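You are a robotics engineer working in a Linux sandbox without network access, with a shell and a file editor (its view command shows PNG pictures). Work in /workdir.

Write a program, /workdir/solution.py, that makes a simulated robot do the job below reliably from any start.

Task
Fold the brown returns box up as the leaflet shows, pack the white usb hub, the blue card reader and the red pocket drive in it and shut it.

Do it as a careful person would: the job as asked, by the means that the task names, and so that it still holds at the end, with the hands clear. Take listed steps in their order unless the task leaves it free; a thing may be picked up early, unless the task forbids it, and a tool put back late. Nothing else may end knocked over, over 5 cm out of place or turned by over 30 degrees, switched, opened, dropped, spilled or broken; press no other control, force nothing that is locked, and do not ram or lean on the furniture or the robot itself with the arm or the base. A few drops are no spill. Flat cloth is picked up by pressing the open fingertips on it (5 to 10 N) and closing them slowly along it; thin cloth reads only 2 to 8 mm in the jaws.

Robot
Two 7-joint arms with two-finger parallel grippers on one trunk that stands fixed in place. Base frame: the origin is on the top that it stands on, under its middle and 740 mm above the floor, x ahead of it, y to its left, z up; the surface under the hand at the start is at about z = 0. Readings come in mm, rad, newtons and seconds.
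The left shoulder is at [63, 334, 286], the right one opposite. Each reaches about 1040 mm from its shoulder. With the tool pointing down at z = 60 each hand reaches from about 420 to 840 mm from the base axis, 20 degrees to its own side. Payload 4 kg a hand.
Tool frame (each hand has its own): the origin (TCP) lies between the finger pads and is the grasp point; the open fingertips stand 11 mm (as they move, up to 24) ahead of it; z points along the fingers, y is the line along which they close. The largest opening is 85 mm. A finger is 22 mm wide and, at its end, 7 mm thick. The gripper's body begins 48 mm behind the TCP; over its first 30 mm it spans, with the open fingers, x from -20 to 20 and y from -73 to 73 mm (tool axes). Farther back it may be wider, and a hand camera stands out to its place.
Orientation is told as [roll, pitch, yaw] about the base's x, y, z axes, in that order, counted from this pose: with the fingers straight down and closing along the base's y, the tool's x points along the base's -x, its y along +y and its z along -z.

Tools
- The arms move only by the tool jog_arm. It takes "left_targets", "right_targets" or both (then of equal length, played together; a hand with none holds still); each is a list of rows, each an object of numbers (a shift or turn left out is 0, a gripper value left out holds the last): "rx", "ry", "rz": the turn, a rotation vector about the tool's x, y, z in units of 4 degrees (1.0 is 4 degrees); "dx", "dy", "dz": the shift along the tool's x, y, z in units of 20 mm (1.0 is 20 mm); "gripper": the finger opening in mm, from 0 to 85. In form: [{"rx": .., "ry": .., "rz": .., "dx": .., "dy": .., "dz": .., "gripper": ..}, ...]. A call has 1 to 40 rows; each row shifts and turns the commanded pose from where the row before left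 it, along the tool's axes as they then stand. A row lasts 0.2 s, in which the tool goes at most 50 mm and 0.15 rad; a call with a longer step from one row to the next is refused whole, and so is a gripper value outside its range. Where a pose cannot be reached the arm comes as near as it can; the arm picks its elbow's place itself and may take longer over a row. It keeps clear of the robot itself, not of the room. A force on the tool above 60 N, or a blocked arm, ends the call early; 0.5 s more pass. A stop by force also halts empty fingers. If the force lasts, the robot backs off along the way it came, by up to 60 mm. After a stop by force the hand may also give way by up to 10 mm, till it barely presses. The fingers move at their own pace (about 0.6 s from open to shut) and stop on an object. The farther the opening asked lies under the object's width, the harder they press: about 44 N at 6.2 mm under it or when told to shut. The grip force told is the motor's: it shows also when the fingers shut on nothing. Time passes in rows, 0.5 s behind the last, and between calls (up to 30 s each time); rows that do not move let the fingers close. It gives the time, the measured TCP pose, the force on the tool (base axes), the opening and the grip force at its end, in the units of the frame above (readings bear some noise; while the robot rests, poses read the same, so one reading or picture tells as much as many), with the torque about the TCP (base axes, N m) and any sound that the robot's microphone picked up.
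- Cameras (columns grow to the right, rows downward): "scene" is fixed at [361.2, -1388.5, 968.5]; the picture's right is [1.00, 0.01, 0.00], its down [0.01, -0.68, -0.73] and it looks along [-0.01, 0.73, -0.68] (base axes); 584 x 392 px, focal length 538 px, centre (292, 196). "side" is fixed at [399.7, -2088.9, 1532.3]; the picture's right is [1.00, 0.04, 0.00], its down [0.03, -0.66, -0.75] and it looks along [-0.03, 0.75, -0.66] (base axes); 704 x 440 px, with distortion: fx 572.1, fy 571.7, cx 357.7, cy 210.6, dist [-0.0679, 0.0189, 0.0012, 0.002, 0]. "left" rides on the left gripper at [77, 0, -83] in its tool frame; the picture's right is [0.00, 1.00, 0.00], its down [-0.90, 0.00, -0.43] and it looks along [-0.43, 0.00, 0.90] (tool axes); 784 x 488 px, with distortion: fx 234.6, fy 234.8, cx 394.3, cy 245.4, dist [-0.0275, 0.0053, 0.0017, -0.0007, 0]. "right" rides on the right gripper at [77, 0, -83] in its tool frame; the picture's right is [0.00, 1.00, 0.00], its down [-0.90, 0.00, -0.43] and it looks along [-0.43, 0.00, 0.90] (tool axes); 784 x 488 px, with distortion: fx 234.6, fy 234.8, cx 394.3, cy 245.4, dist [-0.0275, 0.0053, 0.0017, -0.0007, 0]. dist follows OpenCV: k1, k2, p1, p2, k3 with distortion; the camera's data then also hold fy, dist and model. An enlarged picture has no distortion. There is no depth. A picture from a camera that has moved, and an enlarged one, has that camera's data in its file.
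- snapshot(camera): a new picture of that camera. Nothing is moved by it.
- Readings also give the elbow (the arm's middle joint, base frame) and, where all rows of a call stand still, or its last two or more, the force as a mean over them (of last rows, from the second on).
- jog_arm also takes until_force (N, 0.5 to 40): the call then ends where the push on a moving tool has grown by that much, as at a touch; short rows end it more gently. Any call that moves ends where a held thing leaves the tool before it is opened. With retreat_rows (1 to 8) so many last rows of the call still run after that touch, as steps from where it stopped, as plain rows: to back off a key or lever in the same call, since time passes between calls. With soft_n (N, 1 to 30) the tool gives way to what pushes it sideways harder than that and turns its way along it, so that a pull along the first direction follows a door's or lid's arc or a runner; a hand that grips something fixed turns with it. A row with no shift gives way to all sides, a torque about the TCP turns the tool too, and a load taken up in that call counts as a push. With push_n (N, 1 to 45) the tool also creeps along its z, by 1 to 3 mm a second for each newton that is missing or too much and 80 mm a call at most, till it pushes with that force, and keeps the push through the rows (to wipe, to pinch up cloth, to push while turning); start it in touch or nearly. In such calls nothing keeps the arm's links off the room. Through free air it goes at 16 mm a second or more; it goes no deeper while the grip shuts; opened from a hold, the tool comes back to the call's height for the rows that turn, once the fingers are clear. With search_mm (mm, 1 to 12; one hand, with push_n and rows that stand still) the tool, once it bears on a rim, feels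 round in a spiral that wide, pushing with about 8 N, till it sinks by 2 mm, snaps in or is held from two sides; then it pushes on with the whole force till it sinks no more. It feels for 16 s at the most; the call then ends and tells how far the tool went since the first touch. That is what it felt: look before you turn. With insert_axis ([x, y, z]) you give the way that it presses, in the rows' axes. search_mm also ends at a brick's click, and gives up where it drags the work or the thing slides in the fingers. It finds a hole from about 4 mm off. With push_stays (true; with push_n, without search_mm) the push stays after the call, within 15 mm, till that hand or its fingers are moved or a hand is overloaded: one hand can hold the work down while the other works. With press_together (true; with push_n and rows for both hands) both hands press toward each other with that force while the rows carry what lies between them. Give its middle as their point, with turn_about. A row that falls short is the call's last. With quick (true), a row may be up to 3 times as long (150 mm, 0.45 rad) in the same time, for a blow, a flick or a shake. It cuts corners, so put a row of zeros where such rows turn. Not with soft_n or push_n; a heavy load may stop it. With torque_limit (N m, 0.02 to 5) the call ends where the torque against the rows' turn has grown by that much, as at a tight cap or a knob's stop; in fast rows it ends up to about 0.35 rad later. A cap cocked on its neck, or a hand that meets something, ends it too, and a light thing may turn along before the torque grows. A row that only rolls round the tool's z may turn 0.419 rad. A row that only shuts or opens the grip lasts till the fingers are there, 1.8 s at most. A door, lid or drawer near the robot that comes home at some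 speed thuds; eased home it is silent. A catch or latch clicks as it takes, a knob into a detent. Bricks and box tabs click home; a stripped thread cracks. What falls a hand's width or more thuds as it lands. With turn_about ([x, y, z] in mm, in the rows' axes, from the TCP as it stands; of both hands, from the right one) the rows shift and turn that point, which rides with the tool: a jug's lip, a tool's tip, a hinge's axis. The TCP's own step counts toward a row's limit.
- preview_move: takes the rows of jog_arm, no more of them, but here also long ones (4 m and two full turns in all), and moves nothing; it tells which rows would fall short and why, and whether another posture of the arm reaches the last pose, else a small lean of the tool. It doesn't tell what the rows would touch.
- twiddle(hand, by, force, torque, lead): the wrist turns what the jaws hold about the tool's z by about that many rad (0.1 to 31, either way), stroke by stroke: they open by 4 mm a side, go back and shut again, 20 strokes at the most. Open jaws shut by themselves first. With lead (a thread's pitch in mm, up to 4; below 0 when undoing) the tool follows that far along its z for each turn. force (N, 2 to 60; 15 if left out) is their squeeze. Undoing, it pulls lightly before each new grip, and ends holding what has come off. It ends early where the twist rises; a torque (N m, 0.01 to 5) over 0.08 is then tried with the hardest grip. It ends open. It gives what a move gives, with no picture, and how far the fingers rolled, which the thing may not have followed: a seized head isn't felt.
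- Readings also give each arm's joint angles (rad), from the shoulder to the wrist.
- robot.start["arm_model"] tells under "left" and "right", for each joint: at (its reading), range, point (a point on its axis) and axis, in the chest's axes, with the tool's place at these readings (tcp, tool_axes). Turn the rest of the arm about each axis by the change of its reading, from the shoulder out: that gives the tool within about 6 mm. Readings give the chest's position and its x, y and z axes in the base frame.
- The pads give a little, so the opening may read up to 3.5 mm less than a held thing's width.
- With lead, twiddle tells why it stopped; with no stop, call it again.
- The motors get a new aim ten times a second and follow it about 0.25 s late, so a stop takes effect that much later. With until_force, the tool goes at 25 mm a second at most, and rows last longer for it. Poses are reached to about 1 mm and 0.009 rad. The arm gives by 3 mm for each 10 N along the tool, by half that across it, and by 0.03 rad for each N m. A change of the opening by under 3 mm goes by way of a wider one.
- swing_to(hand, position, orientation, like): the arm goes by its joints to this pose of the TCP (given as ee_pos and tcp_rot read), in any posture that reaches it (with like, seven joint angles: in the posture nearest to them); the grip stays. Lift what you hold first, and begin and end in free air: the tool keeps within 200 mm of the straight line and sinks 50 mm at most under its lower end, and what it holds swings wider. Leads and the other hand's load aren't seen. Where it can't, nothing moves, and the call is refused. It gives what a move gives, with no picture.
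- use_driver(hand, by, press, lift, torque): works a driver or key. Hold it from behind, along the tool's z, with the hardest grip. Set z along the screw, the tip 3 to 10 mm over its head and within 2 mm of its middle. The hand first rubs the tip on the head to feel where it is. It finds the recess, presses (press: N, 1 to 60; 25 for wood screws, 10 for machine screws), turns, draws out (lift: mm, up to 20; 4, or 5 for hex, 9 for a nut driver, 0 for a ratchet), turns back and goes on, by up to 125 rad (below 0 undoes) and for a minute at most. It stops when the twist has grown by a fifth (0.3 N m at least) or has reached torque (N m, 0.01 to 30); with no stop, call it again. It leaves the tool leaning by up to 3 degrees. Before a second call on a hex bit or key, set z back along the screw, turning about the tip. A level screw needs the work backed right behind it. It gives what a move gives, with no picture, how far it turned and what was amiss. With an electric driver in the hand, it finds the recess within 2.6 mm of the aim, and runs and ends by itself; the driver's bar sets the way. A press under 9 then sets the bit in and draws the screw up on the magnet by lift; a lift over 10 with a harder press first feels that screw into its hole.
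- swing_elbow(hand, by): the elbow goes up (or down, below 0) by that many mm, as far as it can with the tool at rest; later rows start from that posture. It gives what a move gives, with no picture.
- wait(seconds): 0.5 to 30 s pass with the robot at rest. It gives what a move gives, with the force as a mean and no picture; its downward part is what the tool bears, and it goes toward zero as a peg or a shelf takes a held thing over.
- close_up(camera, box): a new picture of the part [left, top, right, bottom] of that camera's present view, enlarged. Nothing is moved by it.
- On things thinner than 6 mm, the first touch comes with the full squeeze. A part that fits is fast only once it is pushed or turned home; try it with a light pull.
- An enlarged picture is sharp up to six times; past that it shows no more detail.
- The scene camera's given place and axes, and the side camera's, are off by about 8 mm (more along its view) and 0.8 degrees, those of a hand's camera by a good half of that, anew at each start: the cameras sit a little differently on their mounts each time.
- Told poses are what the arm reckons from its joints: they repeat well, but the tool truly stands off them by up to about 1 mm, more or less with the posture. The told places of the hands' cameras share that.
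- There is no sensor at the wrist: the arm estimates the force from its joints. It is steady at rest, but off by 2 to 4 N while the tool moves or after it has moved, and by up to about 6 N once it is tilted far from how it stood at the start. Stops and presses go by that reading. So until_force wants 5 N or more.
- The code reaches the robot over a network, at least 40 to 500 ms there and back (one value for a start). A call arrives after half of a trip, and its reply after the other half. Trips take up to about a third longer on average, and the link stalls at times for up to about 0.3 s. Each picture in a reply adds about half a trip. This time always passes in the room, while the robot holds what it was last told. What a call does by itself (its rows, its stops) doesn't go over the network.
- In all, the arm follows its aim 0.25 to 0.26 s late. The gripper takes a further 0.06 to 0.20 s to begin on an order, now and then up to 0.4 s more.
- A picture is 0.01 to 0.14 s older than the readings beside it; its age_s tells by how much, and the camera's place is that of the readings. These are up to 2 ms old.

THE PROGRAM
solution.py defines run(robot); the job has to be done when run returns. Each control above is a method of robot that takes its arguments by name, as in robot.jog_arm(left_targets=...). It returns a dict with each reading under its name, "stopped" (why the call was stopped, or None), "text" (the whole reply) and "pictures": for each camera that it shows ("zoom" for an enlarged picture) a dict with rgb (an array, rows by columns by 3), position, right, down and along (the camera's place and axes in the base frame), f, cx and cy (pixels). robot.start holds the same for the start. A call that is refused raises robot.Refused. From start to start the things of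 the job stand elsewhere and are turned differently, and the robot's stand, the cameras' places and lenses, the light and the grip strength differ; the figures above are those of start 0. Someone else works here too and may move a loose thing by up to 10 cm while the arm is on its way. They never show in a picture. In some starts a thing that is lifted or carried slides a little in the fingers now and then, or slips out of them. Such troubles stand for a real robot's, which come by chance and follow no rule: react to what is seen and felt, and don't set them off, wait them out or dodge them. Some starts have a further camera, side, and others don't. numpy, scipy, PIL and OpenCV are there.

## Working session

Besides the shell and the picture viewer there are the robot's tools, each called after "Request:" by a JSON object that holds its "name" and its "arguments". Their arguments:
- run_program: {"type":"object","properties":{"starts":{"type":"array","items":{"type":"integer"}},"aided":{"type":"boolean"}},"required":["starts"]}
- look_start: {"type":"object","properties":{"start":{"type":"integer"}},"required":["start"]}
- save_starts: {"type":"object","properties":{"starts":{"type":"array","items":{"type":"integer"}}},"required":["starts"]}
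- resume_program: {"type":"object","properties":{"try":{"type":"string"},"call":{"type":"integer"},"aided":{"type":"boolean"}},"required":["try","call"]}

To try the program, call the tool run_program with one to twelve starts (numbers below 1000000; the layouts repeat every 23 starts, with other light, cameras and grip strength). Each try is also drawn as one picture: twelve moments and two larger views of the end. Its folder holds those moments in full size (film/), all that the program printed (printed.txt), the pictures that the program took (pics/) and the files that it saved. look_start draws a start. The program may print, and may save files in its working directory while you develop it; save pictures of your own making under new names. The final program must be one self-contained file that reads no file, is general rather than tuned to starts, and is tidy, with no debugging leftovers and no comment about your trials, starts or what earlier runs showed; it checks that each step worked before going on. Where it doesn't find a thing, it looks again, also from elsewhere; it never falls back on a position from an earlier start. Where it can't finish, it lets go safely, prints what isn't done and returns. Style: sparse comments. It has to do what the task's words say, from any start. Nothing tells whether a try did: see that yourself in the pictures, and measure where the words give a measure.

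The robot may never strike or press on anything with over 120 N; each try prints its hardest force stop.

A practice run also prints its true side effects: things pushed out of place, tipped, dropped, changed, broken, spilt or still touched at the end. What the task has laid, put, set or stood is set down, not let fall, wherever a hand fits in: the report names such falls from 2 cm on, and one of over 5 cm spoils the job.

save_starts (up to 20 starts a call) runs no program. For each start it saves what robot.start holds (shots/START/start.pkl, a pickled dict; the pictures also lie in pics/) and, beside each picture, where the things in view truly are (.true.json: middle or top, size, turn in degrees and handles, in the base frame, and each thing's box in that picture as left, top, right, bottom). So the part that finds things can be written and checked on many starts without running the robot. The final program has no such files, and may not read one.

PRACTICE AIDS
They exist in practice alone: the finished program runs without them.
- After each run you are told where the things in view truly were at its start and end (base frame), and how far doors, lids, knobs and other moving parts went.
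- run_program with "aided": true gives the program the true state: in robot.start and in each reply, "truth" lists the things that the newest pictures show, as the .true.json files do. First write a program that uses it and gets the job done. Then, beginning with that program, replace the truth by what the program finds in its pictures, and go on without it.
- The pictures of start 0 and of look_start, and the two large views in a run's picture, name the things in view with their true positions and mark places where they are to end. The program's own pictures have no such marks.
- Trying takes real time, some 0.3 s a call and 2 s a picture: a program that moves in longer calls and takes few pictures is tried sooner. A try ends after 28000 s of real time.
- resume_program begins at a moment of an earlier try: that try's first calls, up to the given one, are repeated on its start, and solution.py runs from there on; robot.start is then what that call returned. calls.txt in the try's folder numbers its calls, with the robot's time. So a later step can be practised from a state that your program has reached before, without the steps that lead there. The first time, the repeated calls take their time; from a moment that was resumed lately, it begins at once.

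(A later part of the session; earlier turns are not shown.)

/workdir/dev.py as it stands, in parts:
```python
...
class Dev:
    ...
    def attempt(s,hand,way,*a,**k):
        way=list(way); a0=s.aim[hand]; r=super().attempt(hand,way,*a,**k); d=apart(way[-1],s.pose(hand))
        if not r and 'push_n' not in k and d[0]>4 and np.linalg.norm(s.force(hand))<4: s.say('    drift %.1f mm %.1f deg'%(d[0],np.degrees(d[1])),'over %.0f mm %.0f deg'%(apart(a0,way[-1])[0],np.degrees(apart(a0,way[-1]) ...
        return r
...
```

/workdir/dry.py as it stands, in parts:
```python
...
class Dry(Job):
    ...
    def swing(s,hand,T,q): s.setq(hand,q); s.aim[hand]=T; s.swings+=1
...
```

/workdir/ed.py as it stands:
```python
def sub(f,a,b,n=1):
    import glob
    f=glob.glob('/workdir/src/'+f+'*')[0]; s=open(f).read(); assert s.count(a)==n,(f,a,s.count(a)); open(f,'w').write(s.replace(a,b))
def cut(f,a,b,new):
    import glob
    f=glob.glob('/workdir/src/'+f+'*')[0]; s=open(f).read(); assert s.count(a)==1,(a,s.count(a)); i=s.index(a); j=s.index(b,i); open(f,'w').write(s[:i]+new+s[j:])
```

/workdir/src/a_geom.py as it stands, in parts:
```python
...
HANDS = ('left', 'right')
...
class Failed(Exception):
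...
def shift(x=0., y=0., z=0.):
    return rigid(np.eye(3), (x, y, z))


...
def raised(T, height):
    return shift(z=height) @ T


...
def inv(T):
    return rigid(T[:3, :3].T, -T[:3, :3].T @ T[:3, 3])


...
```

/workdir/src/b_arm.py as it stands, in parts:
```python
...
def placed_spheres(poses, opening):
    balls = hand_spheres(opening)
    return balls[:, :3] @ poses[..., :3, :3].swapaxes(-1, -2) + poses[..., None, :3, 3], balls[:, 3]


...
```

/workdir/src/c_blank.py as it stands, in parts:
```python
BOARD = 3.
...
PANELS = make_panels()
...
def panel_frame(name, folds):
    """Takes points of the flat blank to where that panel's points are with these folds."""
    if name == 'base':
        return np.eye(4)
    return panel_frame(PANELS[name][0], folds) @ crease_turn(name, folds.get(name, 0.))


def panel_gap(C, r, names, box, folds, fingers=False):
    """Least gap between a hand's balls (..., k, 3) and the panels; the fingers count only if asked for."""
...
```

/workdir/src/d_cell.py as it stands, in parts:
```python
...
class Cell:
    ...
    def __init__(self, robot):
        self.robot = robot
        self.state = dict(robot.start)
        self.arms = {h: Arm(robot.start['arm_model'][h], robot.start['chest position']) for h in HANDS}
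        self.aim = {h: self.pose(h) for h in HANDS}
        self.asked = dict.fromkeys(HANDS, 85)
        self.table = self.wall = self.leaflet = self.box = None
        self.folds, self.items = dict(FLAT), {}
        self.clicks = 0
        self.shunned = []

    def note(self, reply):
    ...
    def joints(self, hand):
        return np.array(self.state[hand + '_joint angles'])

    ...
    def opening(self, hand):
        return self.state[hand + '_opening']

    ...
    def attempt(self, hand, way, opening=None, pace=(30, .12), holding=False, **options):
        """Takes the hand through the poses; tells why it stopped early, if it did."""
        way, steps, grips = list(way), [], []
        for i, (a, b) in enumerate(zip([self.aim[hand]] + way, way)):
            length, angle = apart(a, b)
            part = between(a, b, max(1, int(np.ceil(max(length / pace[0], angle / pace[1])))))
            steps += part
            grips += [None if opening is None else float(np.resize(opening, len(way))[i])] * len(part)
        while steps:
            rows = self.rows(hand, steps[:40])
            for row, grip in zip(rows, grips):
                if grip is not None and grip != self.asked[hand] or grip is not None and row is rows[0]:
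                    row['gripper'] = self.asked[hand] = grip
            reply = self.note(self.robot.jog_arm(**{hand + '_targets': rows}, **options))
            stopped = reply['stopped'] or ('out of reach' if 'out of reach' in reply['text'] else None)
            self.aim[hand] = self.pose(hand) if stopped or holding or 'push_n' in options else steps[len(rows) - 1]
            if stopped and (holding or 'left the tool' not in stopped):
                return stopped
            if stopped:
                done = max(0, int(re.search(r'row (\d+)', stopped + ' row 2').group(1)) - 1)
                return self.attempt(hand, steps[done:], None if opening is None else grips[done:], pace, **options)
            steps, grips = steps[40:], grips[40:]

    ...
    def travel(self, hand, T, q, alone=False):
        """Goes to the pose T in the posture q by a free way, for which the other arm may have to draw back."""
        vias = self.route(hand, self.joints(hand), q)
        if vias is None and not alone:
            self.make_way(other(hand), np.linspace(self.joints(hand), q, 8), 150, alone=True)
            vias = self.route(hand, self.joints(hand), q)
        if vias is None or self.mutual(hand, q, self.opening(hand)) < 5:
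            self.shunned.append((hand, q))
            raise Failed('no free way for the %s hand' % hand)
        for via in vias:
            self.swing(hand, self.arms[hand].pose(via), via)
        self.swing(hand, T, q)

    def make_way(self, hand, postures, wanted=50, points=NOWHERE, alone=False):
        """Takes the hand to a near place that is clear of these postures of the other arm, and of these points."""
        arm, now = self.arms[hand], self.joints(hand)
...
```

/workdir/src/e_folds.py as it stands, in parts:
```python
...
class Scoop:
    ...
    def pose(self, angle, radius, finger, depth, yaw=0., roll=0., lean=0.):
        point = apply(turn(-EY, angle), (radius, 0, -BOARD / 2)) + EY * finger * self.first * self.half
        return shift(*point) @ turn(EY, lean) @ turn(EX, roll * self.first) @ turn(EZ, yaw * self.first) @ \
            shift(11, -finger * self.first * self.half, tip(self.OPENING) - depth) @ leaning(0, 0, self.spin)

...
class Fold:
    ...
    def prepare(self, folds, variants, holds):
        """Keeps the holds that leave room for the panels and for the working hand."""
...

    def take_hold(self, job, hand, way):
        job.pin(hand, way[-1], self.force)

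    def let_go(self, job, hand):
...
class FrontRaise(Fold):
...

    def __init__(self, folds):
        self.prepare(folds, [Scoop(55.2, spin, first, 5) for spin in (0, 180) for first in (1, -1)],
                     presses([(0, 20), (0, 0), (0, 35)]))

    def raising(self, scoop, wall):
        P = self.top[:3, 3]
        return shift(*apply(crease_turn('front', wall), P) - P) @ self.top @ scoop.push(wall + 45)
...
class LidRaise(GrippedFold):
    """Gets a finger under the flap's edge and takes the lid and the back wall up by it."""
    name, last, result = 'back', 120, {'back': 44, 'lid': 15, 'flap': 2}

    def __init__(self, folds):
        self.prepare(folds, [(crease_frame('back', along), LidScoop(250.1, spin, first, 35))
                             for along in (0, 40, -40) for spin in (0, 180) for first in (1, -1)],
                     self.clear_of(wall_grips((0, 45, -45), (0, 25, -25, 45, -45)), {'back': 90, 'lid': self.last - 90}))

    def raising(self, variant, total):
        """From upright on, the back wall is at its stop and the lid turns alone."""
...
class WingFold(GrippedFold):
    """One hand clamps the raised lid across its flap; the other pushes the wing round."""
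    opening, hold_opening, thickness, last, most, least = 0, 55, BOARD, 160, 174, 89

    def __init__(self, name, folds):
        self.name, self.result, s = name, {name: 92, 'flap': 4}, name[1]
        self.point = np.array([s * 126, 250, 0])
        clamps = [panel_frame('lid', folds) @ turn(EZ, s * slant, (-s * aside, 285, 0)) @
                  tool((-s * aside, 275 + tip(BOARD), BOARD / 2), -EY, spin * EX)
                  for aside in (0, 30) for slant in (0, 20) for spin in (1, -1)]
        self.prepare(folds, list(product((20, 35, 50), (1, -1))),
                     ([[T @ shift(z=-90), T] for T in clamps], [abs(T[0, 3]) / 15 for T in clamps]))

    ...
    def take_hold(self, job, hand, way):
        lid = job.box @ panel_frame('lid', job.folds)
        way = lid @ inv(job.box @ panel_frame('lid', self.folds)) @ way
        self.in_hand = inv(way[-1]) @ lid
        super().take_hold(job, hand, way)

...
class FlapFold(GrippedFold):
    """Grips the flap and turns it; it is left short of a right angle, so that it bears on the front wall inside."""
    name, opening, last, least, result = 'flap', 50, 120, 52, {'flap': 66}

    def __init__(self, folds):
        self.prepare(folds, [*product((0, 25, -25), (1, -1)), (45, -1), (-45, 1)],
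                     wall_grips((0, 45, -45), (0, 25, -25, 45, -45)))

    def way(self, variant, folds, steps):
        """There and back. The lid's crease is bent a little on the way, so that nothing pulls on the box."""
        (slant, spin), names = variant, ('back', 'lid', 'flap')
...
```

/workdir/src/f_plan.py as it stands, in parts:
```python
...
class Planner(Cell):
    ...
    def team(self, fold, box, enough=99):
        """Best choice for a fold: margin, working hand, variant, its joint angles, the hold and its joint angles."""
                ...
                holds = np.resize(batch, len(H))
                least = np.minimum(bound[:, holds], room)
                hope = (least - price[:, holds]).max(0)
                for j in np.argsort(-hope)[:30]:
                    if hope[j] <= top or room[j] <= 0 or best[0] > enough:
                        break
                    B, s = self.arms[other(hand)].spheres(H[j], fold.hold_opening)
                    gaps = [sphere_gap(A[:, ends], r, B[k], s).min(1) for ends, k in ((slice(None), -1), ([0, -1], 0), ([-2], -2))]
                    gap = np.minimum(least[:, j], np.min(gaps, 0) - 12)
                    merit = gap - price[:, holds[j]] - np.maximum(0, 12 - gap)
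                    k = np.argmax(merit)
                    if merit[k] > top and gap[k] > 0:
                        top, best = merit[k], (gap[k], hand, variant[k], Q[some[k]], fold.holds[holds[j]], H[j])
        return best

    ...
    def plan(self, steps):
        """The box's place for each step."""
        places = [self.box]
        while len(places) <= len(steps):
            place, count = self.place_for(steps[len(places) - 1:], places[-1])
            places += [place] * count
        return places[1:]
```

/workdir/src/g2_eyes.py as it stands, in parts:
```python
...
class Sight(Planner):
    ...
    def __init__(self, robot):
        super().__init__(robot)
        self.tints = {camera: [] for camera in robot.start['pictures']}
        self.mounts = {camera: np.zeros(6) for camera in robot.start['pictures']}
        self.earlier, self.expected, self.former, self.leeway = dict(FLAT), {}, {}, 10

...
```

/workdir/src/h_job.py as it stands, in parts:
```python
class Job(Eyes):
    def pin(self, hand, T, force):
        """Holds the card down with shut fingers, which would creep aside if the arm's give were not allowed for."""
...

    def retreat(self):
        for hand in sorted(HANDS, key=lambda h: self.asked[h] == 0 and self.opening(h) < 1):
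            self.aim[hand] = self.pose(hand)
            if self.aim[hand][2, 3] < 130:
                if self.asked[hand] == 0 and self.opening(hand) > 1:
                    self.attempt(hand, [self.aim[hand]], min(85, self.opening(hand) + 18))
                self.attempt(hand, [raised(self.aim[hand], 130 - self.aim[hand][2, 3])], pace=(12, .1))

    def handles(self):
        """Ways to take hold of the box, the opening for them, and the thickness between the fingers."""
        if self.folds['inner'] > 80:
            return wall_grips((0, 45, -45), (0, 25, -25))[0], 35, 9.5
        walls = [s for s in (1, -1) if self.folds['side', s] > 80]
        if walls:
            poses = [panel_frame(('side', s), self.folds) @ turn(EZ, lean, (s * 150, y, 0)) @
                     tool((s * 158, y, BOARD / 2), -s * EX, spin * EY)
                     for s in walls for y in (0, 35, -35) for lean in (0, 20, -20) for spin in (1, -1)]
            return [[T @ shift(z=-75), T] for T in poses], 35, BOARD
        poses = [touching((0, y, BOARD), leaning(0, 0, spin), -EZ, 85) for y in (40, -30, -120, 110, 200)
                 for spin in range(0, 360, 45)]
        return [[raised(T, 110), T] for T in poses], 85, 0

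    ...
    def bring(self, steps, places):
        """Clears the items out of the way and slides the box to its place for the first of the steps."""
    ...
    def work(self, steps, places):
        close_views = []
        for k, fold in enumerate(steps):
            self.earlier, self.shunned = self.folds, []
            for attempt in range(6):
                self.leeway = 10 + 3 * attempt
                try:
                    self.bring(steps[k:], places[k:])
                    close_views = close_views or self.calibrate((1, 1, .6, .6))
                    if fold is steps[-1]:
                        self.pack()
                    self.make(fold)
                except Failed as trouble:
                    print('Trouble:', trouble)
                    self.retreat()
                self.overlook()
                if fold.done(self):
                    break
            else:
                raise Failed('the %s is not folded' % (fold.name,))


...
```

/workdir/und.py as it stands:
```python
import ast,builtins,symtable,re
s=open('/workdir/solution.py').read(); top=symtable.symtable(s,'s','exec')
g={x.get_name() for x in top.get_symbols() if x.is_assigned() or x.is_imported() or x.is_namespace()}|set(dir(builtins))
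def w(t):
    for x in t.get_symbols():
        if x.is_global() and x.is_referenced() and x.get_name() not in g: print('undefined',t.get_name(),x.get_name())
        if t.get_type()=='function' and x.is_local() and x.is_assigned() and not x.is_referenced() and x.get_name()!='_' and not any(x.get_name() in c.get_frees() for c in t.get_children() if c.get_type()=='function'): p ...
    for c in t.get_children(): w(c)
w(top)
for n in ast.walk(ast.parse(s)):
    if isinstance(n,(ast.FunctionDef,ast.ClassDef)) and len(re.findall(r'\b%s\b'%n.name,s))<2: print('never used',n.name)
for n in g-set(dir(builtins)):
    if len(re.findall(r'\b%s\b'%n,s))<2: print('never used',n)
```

```bash
cd /workdir && cat > /tmp/e.py <<'EOF'
from ed import *
sub('d','''        self.shunned = []
''','''        self.posture, self.shunned = {h: self.joints(h) for h in HANDS}, []
''')
sub('d','''        if stopped:
            raise Failed('the %s hand was stopped: %s' % (hand, stopped[:80]))
''','''        if stopped == 'out of reach':
            self.shunned.append((hand, self.posture[hand]))
        if stopped:
            raise Failed('the %s hand was stopped: %s' % (hand, stopped[:80]))
''')
sub('d','''        self.swing(hand, T, q)

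    def make_way''','''        self.swing(hand, T, q)
        self.posture[hand] = q

    def make_way''')
sub('f','np.min(gaps, 0) - 12)','np.min(gaps, 0) - 16)')
sub('e','''    def take_hold(self, job, hand, way):
        job.pin(hand, way[-1], self.force)
''','''    def refit(self, folds):
        pass

    def take_hold(self, job, hand, way):
        job.pin(hand, way[-1], self.force)
''')
sub('e','''        self.name, self.result, s = name, {name: 92, 'flap': 4}, name[1]
        self.point = np.array([s * 126, 250, 0])
        clamps =''','''        self.name, self.result = name, {name: 93, 'back': 39, 'lid': 14, 'flap': 1}
        self.point = np.array([name[1] * 126, 250, 0])
        self.refit(folds)

    def refit(self, folds):
        s = self.name[1]
        clamps =''')
sub('e','''        lid = job.box @ panel_frame('lid', job.folds)
        way = lid @ inv(job.box @ panel_frame('lid', self.folds)) @ way
        self.in_hand = inv(way[-1]) @ lid
''','''        self.in_hand = inv(way[-1]) @ job.box @ panel_frame('lid', self.folds)
''')
sub('e','0, 55, BOARD, 160, 174, 89','0, 55, BOARD, 158, 174, 89')
sub('e',"{'back': 44, 'lid': 15, 'flap': 2}","{'back': 43, 'lid': 13, 'flap': 2}")
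sub('e','''    def __init__(self, folds):
        self.prepare(folds, [*product((0, 25, -25), (1, -1)), (45, -1), (-45, 1)],
''','''    def __init__(self, folds):
        self.refit(folds)

    def refit(self, folds):
        self.prepare(folds, [*product((0, 25, -25), (1, -1)), (45, -1), (-45, 1)],
''')
sub('e',"0, 52, {'flap': 66}","0, 52, {'flap': 66}",0) if 0 else None
cut('h','''    def retreat(self):''','''    def handles(self):''','''    def retreat(self):
        """Lets go and draws the hands back from the box."""
        for hand in sorted(HANDS, key=lambda h: self.asked[h] == 0 and self.opening(h) < 1):
            self.aim[hand] = self.pose(hand)
            if self.asked[hand] == 0 and self.opening(hand) > 1:
                self.attempt(hand, [self.aim[hand]], min(85, self.opening(hand) + 18))
            if self.aim[hand][2, 3] < 130:
                self.attempt(hand, [raised(self.aim[hand], 130 - self.aim[hand][2, 3])], pace=(12, .1))
            balls = placed_spheres(self.aim[hand], self.opening(hand))
            if self.box is not None and panel_gap(*balls, PANELS, self.box, self.folds, fingers=True) < 5:
                self.attempt(hand, [self.aim[hand] @ shift(z=-70)], pace=(12, .1))

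''')
sub('h','''                try:
                    self.bring(steps[k:], places[k:])
''','''                fold.refit(self.folds)
                if self.team(fold, places[k], 22)[0] < 4:
                    with suppress(Failed):
                        places[k:] = self.plan(steps[k:])
                try:
                    self.bring(steps[k:], places[k:])
''')
EOF
python3 /tmp/e.py; cat src/g2_eyes.py | sed -n 95,241p
```

```text
            places = shape.search(views, (0,), *self.table)
            fits = (shape.best(views, [np.append(place[:3], shade) for place in places], spread) for shade, spread in SHADES)
            x = next((fit for fit in fits if fit is not None), None)
        if x is not None:
            on_card = panel_gap(np.array([[*x[:2], 0]]), np.ones(1), PANELS, self.box, self.folds, fingers=True) < -10
            self.items[name] = raised(flat(*x[:3]), BOARD * on_card)

    def packed(self, name):
        if name not in self.items or self.folds['back'] < 20:
            return False
        return bool((np.abs(apply(inv(self.box) @ self.items[name], footprint(name))[:, :2] - (0, 4)) < (88, 72)).all())


class Eyes(Sight):
    """Takes the hands' cameras to where they see what is wanted."""

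    def rise(self, hand):
        here, arm = self.pose(hand), self.arms[hand]
        inward = unit(arm.base - here[:3, 3] * (1, 1, 0))
        for height, back in product((180, 130, 80), (0, 60, 120, 180)):
            way = [raised(here, 70), shift(*inward * back + EZ * height) @ here]
            Q, room = arm.follow(np.array([way]), start=self.joints(hand))
            if room[0] > .15 and self.free_space(hand, Q[0]).min() > SAFE:
                return self.move(hand, way)

    def hover(self, points, height, earlier, hands=HANDS, offsets=None):
        """A view of the points from above, unlike those from the earlier poses; None if no hand gets one."""
        centre = (points.min(0) + points.max(0)) / 2 * (1, 1, 0)
        if offsets is None:
            offsets = [0 * EX] + [apply(turn(EZ, bearing), EX * radius) for radius in (80, 170, 300) for bearing in range(0, 360, 45)]
        columns = [np.linspace(arm.base, arm.base + 300 * EZ, 8) for arm in self.arms.values()]
        columns = np.concatenate(columns + [np.linspace(a, b, 12) for a, b, _ in MAST[::2]])
        poses, costs = [], []
        for offset, azimuth in product(offsets, range(0, 360, 30)):
            eye = centre + offset + height * EZ
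            aim = turn(np.cross(EZ, offset + 1e-6), np.degrees(np.arctan2(np.linalg.norm(offset), height)))
            poses.append(shift(*eye) @ aim @ leaning(8, azimuth) @ shift(*-CAMERA))
            x, y, z = apply(inv(poses[-1] @ shift(*CAMERA) @ turn(EY, -25.6)), points).T
            seen = (np.abs(y) < 1.5 * z) & (x < .95 * z) & (x > -.15 * z) & ~hidden(eye, points, columns, np.full(len(columns), 45))
            costs.append(np.linalg.norm(offset) / 6 + 100 * (1 - seen.mean()) +
                         sum(80 * np.exp(-np.dot(apart(poses[-1], T), (1 / 400, 1 / 1.2))) for T in earlier))
        best = self.choose(np.array(poses)[:, None], 85, PANELS, costs, hands)
        if best is None:
            return None
        _, hand, i, Q = best
        earlier.append(poses[i])
        cone = np.concatenate([points + t * (apply(poses[i], CAMERA) - points) for t in (.1, .35, .6)])
        cone = cone[np.linalg.norm((cone - self.arms[other(hand)].base)[:, :2], axis=1) > 200]
        try:
            with suppress(Failed):
                self.make_way(other(hand), Q, points=cone)
            self.travel(hand, poses[i], Q[0])
            self.grip(hand, 85)
        except Failed as trouble:
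            print('Trouble:', trouble)
            return None
        return self.shoot(hand)

    def box_views(self, hands=HANDS, scales=(1, 1, 1.2, 1.2, 1, 1.3), offsets=None):
        points, earlier = outline_points(self.folds), []
        height = 230 + .32 * np.ptp(points[:, 1]) + .6 * max(0, points[:, 2].max() - 60)
        views = (self.hover(apply(self.box, points), height * scale, earlier, hands, offsets) for scale in scales)
        return filter(None, views)

    def calibrate(self, scales):
        """Learns how the hands' cameras sit on their mounts, from views of the flat blank that have to agree."""
        spread, mounts = np.array([20, 20, 8] + [.01] * len(CREASES)), [self.mounts[hand] for hand in HANDS]
        for _ in range(3):
            views = [view for hand in HANDS for view in self.box_views([hand], scales)]
            x = BOX.best(views, BOX.search(views, np.zeros(len(CREASES)), *self.table), spread, 12)
            if x is not None:
                x = BOX.fit(views, x, spread, (20, 12, 8, 6, 4, 3, 3), mounts)
                self.box = flat(*x[:3])
                if not any(BOX.contradicted([view], x) for view in views):
                    return views
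        raise Failed('the views of the blank do not agree')

    def survey(self):
        for hand in HANDS:
            self.rise(hand)
        views = [self.shoot(camera) for camera in self.mounts]
        for spin in (40, -80, 0):
            if self.find_table(views, 25) and self.find_leaflet(views, 25) and self.find_box(views, slack=25):
                break
            if not spin:
                raise Failed('the table, the leaflet or the blank is not to be seen')
            for hand in HANDS:
                self.attempt(hand, [self.aim[hand] @ turn(EZ, spin)])
                views.append(self.shoot(hand))
        self.folds, self.wall = dict(FLAT), (self.wall[0], self.wall[1] - 40)
        views = [view for view in views if any(view.mount is self.mounts[hand] for hand in HANDS)] + self.calibrate((1, 1, 1))
        self.find_table(views, 0)
        self.find_leaflet(views, 6)
        for name in ITEMS:
            self.find_item(name, views)
        self.hunt()

    def hunt(self):
        """Looks for the items whose place is not known, round where they last were and all over the table."""
        (frame, half), earlier = self.table, []
        along = np.eye(3)[np.argmax(half)] * half.max()
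        near = [(T, 120) for name, T in self.former.items() if name not in self.items]
        wide = [(T, 200) for T in (self.box, *(frame @ shift(*k * along) for k in (.6, -.6, 0, .8, -.8)))]
        for centre, size in 2 * (2 * near + wide):
            lost = [name for name in ITEMS if name not in self.items]
            if not lost:
                return
            view = self.hover(spots(centre, (size, size), size / 2.5), 180 + size, earlier)
            for name in lost if view else ():
                self.find_item(name, [view])
        if len(self.items) < len(ITEMS):
            raise Failed('the %s is not to be seen' % ' or the '.join(set(ITEMS) - set(self.items)))

    def overlook(self):
        """Looks at the box, whose expected folds may or may not have been made, and at what lies around it."""
        before, self.folds, self.expected = self.folds, {**self.folds, **self.expected}, {}
        aslant = [self.box[:3, :3] @ apply(turn(EZ, bearing), 280 * EX) for bearing in range(-20, 201, 20)]
        from_aside = list(islice(self.box_views(offsets=aslant), int(self.folds['lid'] > 60)))
        for view in self.box_views():
            if self.find_box([view, *from_aside], before) or from_aside and self.find_box([view], before):
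                break
        else:
            raise Failed('the box is not to be made out')
        if LEAFLET.contradicted([view], numbers(self.leaflet), 10):
            self.find_leaflet([view], 6)
        for name in ITEMS:
            if not (self.packed(name) and self.folds['lid'] > 30):
                self.find_item(name, [view])
        self.hunt()

    def glance(self, hand):
        """The box's place as this hand sees it from where it is."""
        views = [self.shoot(hand)]
        if BOX.contradicted(views, self.box_numbers(), self.leeway):
            raise Failed('the box is not where it was')
        return flat(*BOX.fit(views, self.box_numbers(), np.array([2, 2, .6] + [.01] * len(CREASES)), (10, 6, 4, 3))[:3])

    def spot(self, name, hand):
        """Looks for an item with the hand that is over it; tells whether it is still where it was."""
        before = self.items[name]
        self.find_item(name, [self.shoot(hand)])
        if name not in self.items:
            self.hunt()
            return False
        turned = (yaw_of(inv(before) @ self.items[name]) + 90) % 180 - 90
        self.items[name] = shift(*self.items[name][:3, 3] - before[:3, 3]) @ before @ turn(EZ, turned)
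        return apart(before, self.items[name])[0] < 15 and abs(turned) < 15
```

```bash
cd /workdir && grep "^#91 " runs/073_start256/printed.txt | head -2 | cut -c1-60; sed -n 426,431p runs/073_start256/calls.txt; cp runs/073_start256/state_91.pkl runs/073_start256/state_428.pkl; ./m eyes peek replan 068_start246@359 073_start256@428; python3 und.py
```

```text
#91 t1110 r437   look err[-3.6 0.2 0.4] (183, 0) flap 3/-0 e
#91 t1110 r437 == step 11 wing- place (531 -391 97.6)
426 1109.2 s swing_to
427 1110.5 s jog_arm
428 1110.6 s snapshot
429 1124.6 s swing_to
430 1128.4 s swing_to
431 1134.4 s swing_to
unused between spin
unused footprint length
unused footprint width
unused prepare r
unused outline frame
unused way grip
unused way side
unused outline frame
unused perform box
unused refit s
unused way grip
unused lead give
unused team A
unused team r
unused team B
unused team s
unused with_detour direct
unused with_detour bearing
unused genexpr k
unused slab nodes
unused fit points
unused search hull
unused find_leaflet frame
unused find_leaflet half
unused genexpr folds
unused genexpr shade
unused carrying tall
unused carrying aside
unused swept edge
unused swept C
unused swept r
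unused set_aside upright
unused overlook f0
unused overlook ex
unused overlook tf
undefined dev_run exp
```

```bash
cd /workdir && ./m eyes peek 073_start256@428
```

```text
(no output)
```

Request:
{"name": "resume_program", "arguments": {"try": "073_start256", "call": 428, "aided": true}}

```text
start 256: the program ran to its end; ended at 1575 s after 230 calls; force stops 0; side effects: none; picture: runs/074_start256/film.png
truly, at the start (base frame, mm): brown returns box middle [249.0, -263.0, 2.0], turned 55.0 degrees; white usb hub middle [393.0, -637.0, 9.0], turned -27.0 degrees; brown returns box inside top [248.0, -262.0, 3.0], turned 55.0 degrees; blue card reader middle [408.0, -495.0, 9.0], turned 69.0 degrees; red pocket drive middle [513.0, -371.0, 8.0], turned -109.0 degrees; box leaflet middle [475.0, -56.0, 133.0], turned -51.0 degrees; brown returns box right side middle [320.0, -162.0, 2.0], turned to 0.0 degrees (shut 90.0, open 0.0); brown returns box right back ear middle [231.0, -101.0, 2.0], turned to 0.0 degrees (shut 90.0, open 0.0); brown returns box right front ear middle [408.0, -223.0, 2.0], turned to -0.0 degrees (shut 90.0, open 0.0); brown returns box right lid wing middle [137.0, -48.0, 2.0], turned to 0.0 degrees (shut 90.0, open 0.0); brown returns box inner wall middle [387.0, -359.0, 2.0], turned to -0.0 degrees (shut 90.0, open 0.0); brown returns box wall top middle [363.0, -342.0, 2.0], turned to -0.0 degrees (shut 90.0, open 0.0); brown returns box back wall middle [160.0, -201.0, 2.0], turned to -0.0 degrees (shut 90.0, open 0.0); brown returns box left front ear middle [268.0, -425.0, 2.0], turned to -0.0 degrees (shut 90.0, open 0.0); brown returns box front wall middle [338.0, -325.0, 2.0], turned to -0.0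 degrees (shut 90.0, open 0.0); brown returns box lid middle [76.0, -143.0, 2.0], turned to 0.0 degrees (shut 90.0, open 0.0)
truly, at the end (base frame, mm): brown returns box middle [347.0, -345.0, 2.0], turned 165.0 degrees; white usb hub middle [334.0, -397.0, 12.0], turned 166.0 degrees; brown returns box inside top [347.0, -346.0, 3.0], turned 165.0 degrees; blue card reader middle [302.0, -328.0, 12.0], turned -15.0 degrees; red pocket drive middle [391.0, -349.0, 11.0], turned 166.0 degrees; brown returns box wall top middle [367.0, -269.0, 55.0], turned to 83.2 degrees (shut 90.0, open 0.0); brown returns box lid middle [346.0, -352.0, 51.0], turned to 94.7 degrees (shut 90.0, open 0.0); brown returns box inner wall middle [366.0, -272.0, 29.0], turned to 96.0 degrees (shut 90.0, open 0.0); brown returns box front wall middle [368.0, -265.0, 28.0], turned to 89.5 degrees (shut 90.0, open 0.0); brown returns box lid flap middle [365.0, -277.0, 26.0], turned to 85.1 degrees (shut 90.0, open 0.0); brown returns box left lid wing middle [435.0, -372.0, 31.0], turned to 91.7 degrees (shut 90.0, open 0.0); box leaflet middle [475.0, -56.0, 133.0], turned -51.0 degrees; brown returns box left side middle [441.0, -369.0, 28.0], turned to 89.7 degrees (shut 90.0, open 0.0); brown returns box right lid wing middle [259.0, -326.0, 31.0], turned to 95.1 degrees (shut 90.0, open 0.0); brown returns box right side middle [254.0, -320.0, 28.0], turned to 89.7 degrees (shut 90.0, open 0.0); brown returns box back wall middle [327.0, -425.0, 28.0], turned to 87.8 degrees (shut 90.0, open 0.0)
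truly, parts that move: brown returns box right side turns from 90 (shut) to 0 (open) degrees: 0 at the start, 0 to 89.7 on the way, 89.7 at the end; brown returns box right back ear turns from 90 (shut) to 0 (open) degrees: 0 at the start, 0 to 90 on the way, 89.5 at the end; brown returns box right front ear turns from 90 (shut) to 0 (open) degrees: -0 at the start, -0 to 89.8 on the way, 89.6 at the end; brown returns box right lid wing turns from 90 (shut) to 0 (open) degrees: 0 at the start, 0 to 160.9 on the way, 95.1 at the end; brown returns box inner wall turns from 90 (shut) to 0 (open) degrees: -0 at the start, -0 to 99.3 on the way, 96 at the end; brown returns box wall top turns from 90 (shut) to 0 (open) degrees: -0 at the start, -0 to 83.4 on the way, 83.2 at the end; brown returns box back wall turns from 90 (shut) to 0 (open) degrees: -0 at the start, -0.3 to 90.5 on the way, 87.8 at the end; brown returns box left front ear turns from 90 (shut) to 0 (open) degrees: -0 at the start, -0 to 89.6 on the way, 89.6 at the end
#168 t1457 r1015 transfer white usb hub right [ 455.5 -738.4] [ 331.3 -392.7]
#173 t1472 r1044   spot white True err[-2.8 -1.5 0.9] (44, 0)
#177 t1476 r1053     clasp r tip [-207.1  357.2    6.4] F [ 0.3 -0.2  3.9] op 32.0 true (348 -342 165.0) 
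#178 t1481 r1067     drift 7.3 mm 0.9 deg over 265 mm 51 deg transfer [ 0.1  1.   0.7  1.3 -0.3  0.9 -1.3]
#181 t1486 r1088   glance r err[-2.6 1.0 0.5] held err[-3.9 -0.3 0.7] (73, 0)
#184 t1493 r1105     down 0 stopped in row 20 (right hand): the forc r tip [ 1.5 52.7  9.7] F [ 1.2 -1.6  4.2] op 32.0 true (348 -342 165.0) 
#187 t1495 r1113   spot white True err[-2.0 1.0 1.1] (42, 0)
#190 t1500 r1121   look err[-3.5 -0.6 0.7] (174, 0) ear-- 81/90 | true (348 -342 165.0) 
#190 t1500 r1121 team 27.1 right 3 [   4.9 -106.    48.6] [-2.9  5.3 -8. ]
#196 t1515 r1153   glance l err[2.4 0.1 0.9] held err[-3.5 -0.6 0.7] (84, 7)
#197 t1515 r1156   glance r err[-5.0 2.1 0.3] held err[-3.5 -0.6 0.7] (113, 0)
#199 t1519 r1164   glance r err[-5.2 2.2 0.4] held err[-3.5 0.4 0.7] (115, 0)
#201 t1528 r1195     hooked r tip [ 0.8 17.7 81.9] F [-0.2 -0.6  3.1] op 40.3 true (348 -343 165.0) ear++=90 back=90 lid=67 ear-+=90
#203 t1531 r1210     (-105, 108) l tip [  -2.6 -115.1  103.5] F [-1.4 -0.9  0.5] op 0.0 true (348 -342 165.0) 
#205 t1534 r1224     (-64, 85) l tip [ -2.4 -75.2  80. ] F [ 0.2 -3.2 -0.1] op 0.0 true (348 -343 165.0) flap=106
#207 t1536 r1230     (-62, 84) l tip [ -2.5 -72.7  78.9] F [-1.7 -3.4 -0.2] op 0.0 true (348 -343 165.0) back=88 lid=70 flap=108
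#209 t1538 r1238     pressed r tip [ 0.6 17.8 81.5] F [0.9 1.6 9.7] op 40.0 true (348 -343 165.0) 
#211 t1540 r1248     (-62, 71) l tip [ -2.1 -71.6  65.1] F [-0.4 -3.3  1.1] op 0.0 true (348 -343 165.0) back=86 lid=78 flap=111
#213 t1543 r1259     pressed r tip [ 0.4 16.9 73.1] F [ 0.7 -0.4 15.3] op 40.3 true (348 -343 165.0) lid=80
#215 t1544 r1267     (-56, 71) l tip [ -2.2 -67.5  65.2] F [-0.8 -6.4 -3.5] op 0.0 true (348 -343 165.0) flap=127
#217 t1547 r1277     pressed r tip [ 0.1 17.1 71.9] F [ 2.4 -0.4 21.4] op 40.8 true (348 -344 165.0) flap=129
#219 t1550 r1289     (-100, 74) l tip [  -2.  -110.4   69. ] F [-0.5 -0.9 -0.3] op 0.0 true (348 -344 165.0) back=88 lid=95 flap=85
#222 t1554 r1304     shut r tip [-0.  16.4 57.5] F [ 1.9 -2.9 14. ] op 40.3 true (348 -345 165.0) 
#230 t1574 r1340   look err[-1.9 0.2 1.1] (128, 0) back 87/88 lid 90/95 flap 86/85 ear-- 82/90 ear-+ 83/90 | true (347 -345 165.0) 
#230 t1574 r1340 DONE
#230 t1574 r1340 memory 220 cpu 112
```

```bash
cd /workdir; ./lg 074_start256 0 168
```

```text
#0 == step 11 wing- place (630 -421 82.6)
#0 transfer blue card reader right [ 721.7 -466.4] [ 627.4 -597.1]
#3 spot blue True err[-2.0 0.0 0.6] (40, 0)
#7 clasp r tip [-103.8 -181.3 2.4] F [ 3.2 -2.1 4.7] op 41.9 true (531 -391 98.0) side+=89 ear++=86 ear+-=90 wing+=96 inner=97 rim=82 back=40 ear--=90 front=90 lid=13 sid
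#11 glance r err[-4.1 -0.8 0.3] held err[-3.6 0.2 0.4] (33, 0)
#14 down 0 stopped in row 20 (right hand): the forc r tip [-218.9 -70. 2.6] F [ 3.2 -0.5 4.6] op 41.9 true (531 -391 98.0) 
#17 spot blue True err[-1.5 0.5 0.0] (40, 0)
#17 transfer red pocket drive right [ 720.8 -326.3] [ 754.2 -271.6]
#21 spot red True err[-1.5 -1.4 0.7] (48, 0)
#23 drift 5.1 mm 0.4 deg over 25 mm 0 deg set_aside [ 0. 1.1 0. 0.9 -0. 1.1 0.8]
#25 clasp r tip [ 35.2 -200.6 2.2] F [ 1.6 -2.4 3.1] op 49.9 true (531 -391 98.0) 
#26 drift 5.2 mm 0.5 deg over 78 mm 30 deg transfer [ 0.1 1.1 0.1 0.8 -0.1 1.3 0.3]
#29 glance r err[-1.3 0.5 0.6] held err[-3.6 0.2 0.4] (34, 0)
#32 down 0 stopped in row 9 (right hand): the force r tip [ 84.6 -242.9 2.3] F [2.7 0.1 5.1] op 49.9 true (531 -391 98.0) 
#35 spot red True err[-2.7 -1.6 0.4] (48, 0)
#35 slide right 7 7 29.1
#39 glance r err[-3.8 -1.4 0.4] held err[-3.6 0.2 0.4] (72, 0)
#42 clasp r tip [ 16.1 -77.9 19.3] F [2.3 1.3 3.9] op 9.6 true (528 -392 98.0) 
#48 look err[-2.7 0.5 1.1] (191, 0) ear-- 81/90 | true (631 -422 82.0) 
#48 team 22.4 right 5 [ 30. 222.5 166.6] [ 0. -6.2 -7.8]
#54 glance l err[-2.7 0.9 1.4] held err[-2.7 0.5 1.1] (174, 13)
#55 glance r err[-1.0 1.1 1.1] held err[-2.7 0.5 1.1] (94, 0)
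#58 clasp l tip [ 30.3 207.7 147.6] F [-0.5 0.6 -1.6] op 2.9 true (631 -422 83.0) 
#59 glance r err[-0.3 2.1 0.3] held err[-2.7 0.5 0.1] (95, 0)
#61 angle -32.8 0 r tip [-129.2 217.8 102. ] F [0.7 0.6 3.6] op 0.0 true (631 -422 83.0) 
#63 angle 18.6 35.0 r tip [-129.5 184.8 127.9] F [-2.3 3.9 -0.6] op 0.0 true (637 -417 85.0) lid=11 wing-=13
#65 angle 65.2 70.0 r tip [-115. 165.8 141.9] F [-0.7 4.1 -0.7] op 0.0 true (637 -416 84.0) wing-=58
#67 angle 100.2 105.0 r tip [-95.1 162.2 144. ] F [-3.4 0.7 2. ] op 0.0 true (635 -416 84.0) wing-=95
#69 angle 132.8 140.0 r tip [-77.6 168.4 138.4] F [-2.7 0.8 3.2] op 0.0 true (634 -418 83.0) back=37 lid=14 wing-=128
#71 angle 152.0 154.0 r tip [-72. 176.3 133.2] F [ 1.3 -1.8 7. ] op 0.0 true (631 -423 82.0) wing-=147
#73 angle 160.2 160.0 r tip [-72.8 179.2 132.4] F [ 1.8 -1.7 4.6] op 0.0 true (629 -424 82.0) wing-=154
#75 waited r tip [-72.6 179.5 132.1] F [ 1.5 -2. 5.9] op 0.0 true (630 -424 82.0) 
#84 look err[-2.5 0.8 0.4] (197, 0) back 40/39 lid 11/13 flap 1/-0 wing- 93/93 ear-- 81/90 | true (631 -422 83.0) back=39 wing-=93
#84 == step 12 flap place (382 -369 120.1)
#84 slide right 14 14 29.3
#87 glance r err[-4.2 -0.8 0.2] held err[-2.5 0.8 0.4] (81, 0)
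#90 clasp r tip [ 0.2 -78.5 21.4] F [1.6 1.7 2.1] op 9.6 true (629 -422 83.0) lid=12
#96 look err[-3.0 0.0 0.7] (150, 0) ear-- 81/90 | true (383 -371 120.0) 
#96 team 26.8 right 3 [ 39. -78.2 41.1] [-4.2 0. -9.1]
#101 glance l err[2.6 1.1 0.6] held err[-3.0 0.0 0.7] (76, 12)
#102 glance r err[-4.1 0.4 0.9] held err[-3.0 0.0 0.7] (222, 16)
#105 clasp l tip [ 28.6 -78.7 19. ] F [ 0.9 -0.9 0.6] op 9.6 true (381 -373 120.0) 
#106 glance r err[-5.2 0.2 1.3] held err[-1.0 2.0 0.7] (173, 41)
#109 clasp r tip [ 11.4 230.3 171.4] F [2.1 1. 3. ] op 2.9 true (381 -373 120.0) 
#112 bent r tip [ 10.4 181.3 165.1] F [ 1.3 -1.4 3.8] op 2.9 true (381 -373 120.0) back=41 lid=15 flap=123
#122 look err[-2.8 0.0 1.0] (157, 0) flap 66/68 ear-- 81/90 | true (381 -373 120.0) lid=13 flap=68
#122 == step 13 lid place (346 -342 165.1)
#122 slide right 6 6 29.0
#125 glance r err[-2.7 -1.8 1.0] held err[-2.8 0.0 1.0] (76, 0)
#128 clasp r tip [ 0.5 -78.3 21.6] F [ 3.1 -0.5 3.7] op 9.6 true (379 -374 121.0) 
#134 look err[-3.9 -0.3 0.7] (176, 0) ear-- 81/90 | true (348 -342 165.0) 
#134 transfer red pocket drive right [ 750.6 -268.6] [ 383.4 -346.1]
#137 spot red True err[-2.9 -1.4 0.4] (48, 0)
#138 drift 6.7 mm 0.2 deg over 65 mm 0 deg transfer [ 0.1 1.2 0. 0.7 -0. 1.3 -0.8]
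#140 drift 6.5 mm 0.1 deg over 0 mm 0 deg grip [ 0.1 1.2 0. 0.7 -0. 1.2 -0.8]
#141 clasp r tip [-375.8 -171.5 2.4] F [ 0.7 -1.4 1.9] op 49.9 true (348 -342 165.0) 
#145 glance r err[-2.5 -2.2 0.5] held err[-3.9 -0.3 0.7] (74, 2)
#148 down 0 stopped in row 20 (right hand): the forc r tip [-38.5 -6. 5.6] F [ 2. -2.5 2.8] op 49.9 true (348 -342 165.0) 
#151 spot red True err[-3.4 -1.0 1.3] (39, 0)
#151 transfer blue card reader right [ 632. -599.9] [ 302. -325.4]
#154 spot blue True err[-2.5 -1.3 0.4] (40, 0)
#158 clasp r tip [-343.6 179.2 6.4] F [ 0.9 -0.7 3.1] op 42.4 true (348 -342 165.0) 
#162 glance r err[-2.0 1.9 0.9] held err[-3.9 -0.3 0.7] (44, 0)
#165 down 0 stopped in row 20 (right hand): the forc r tip [46.1 -5.4 9.3] F [ 0.7 -1.1 4.1] op 41.9 true (348 -342 165.0) 
#168 spot blue True err[-1.7 1.1 0.7] (40, 0)
#168 transfer white usb hub right [ 455.5 -738.4] [ 331.3 -392.7]
```

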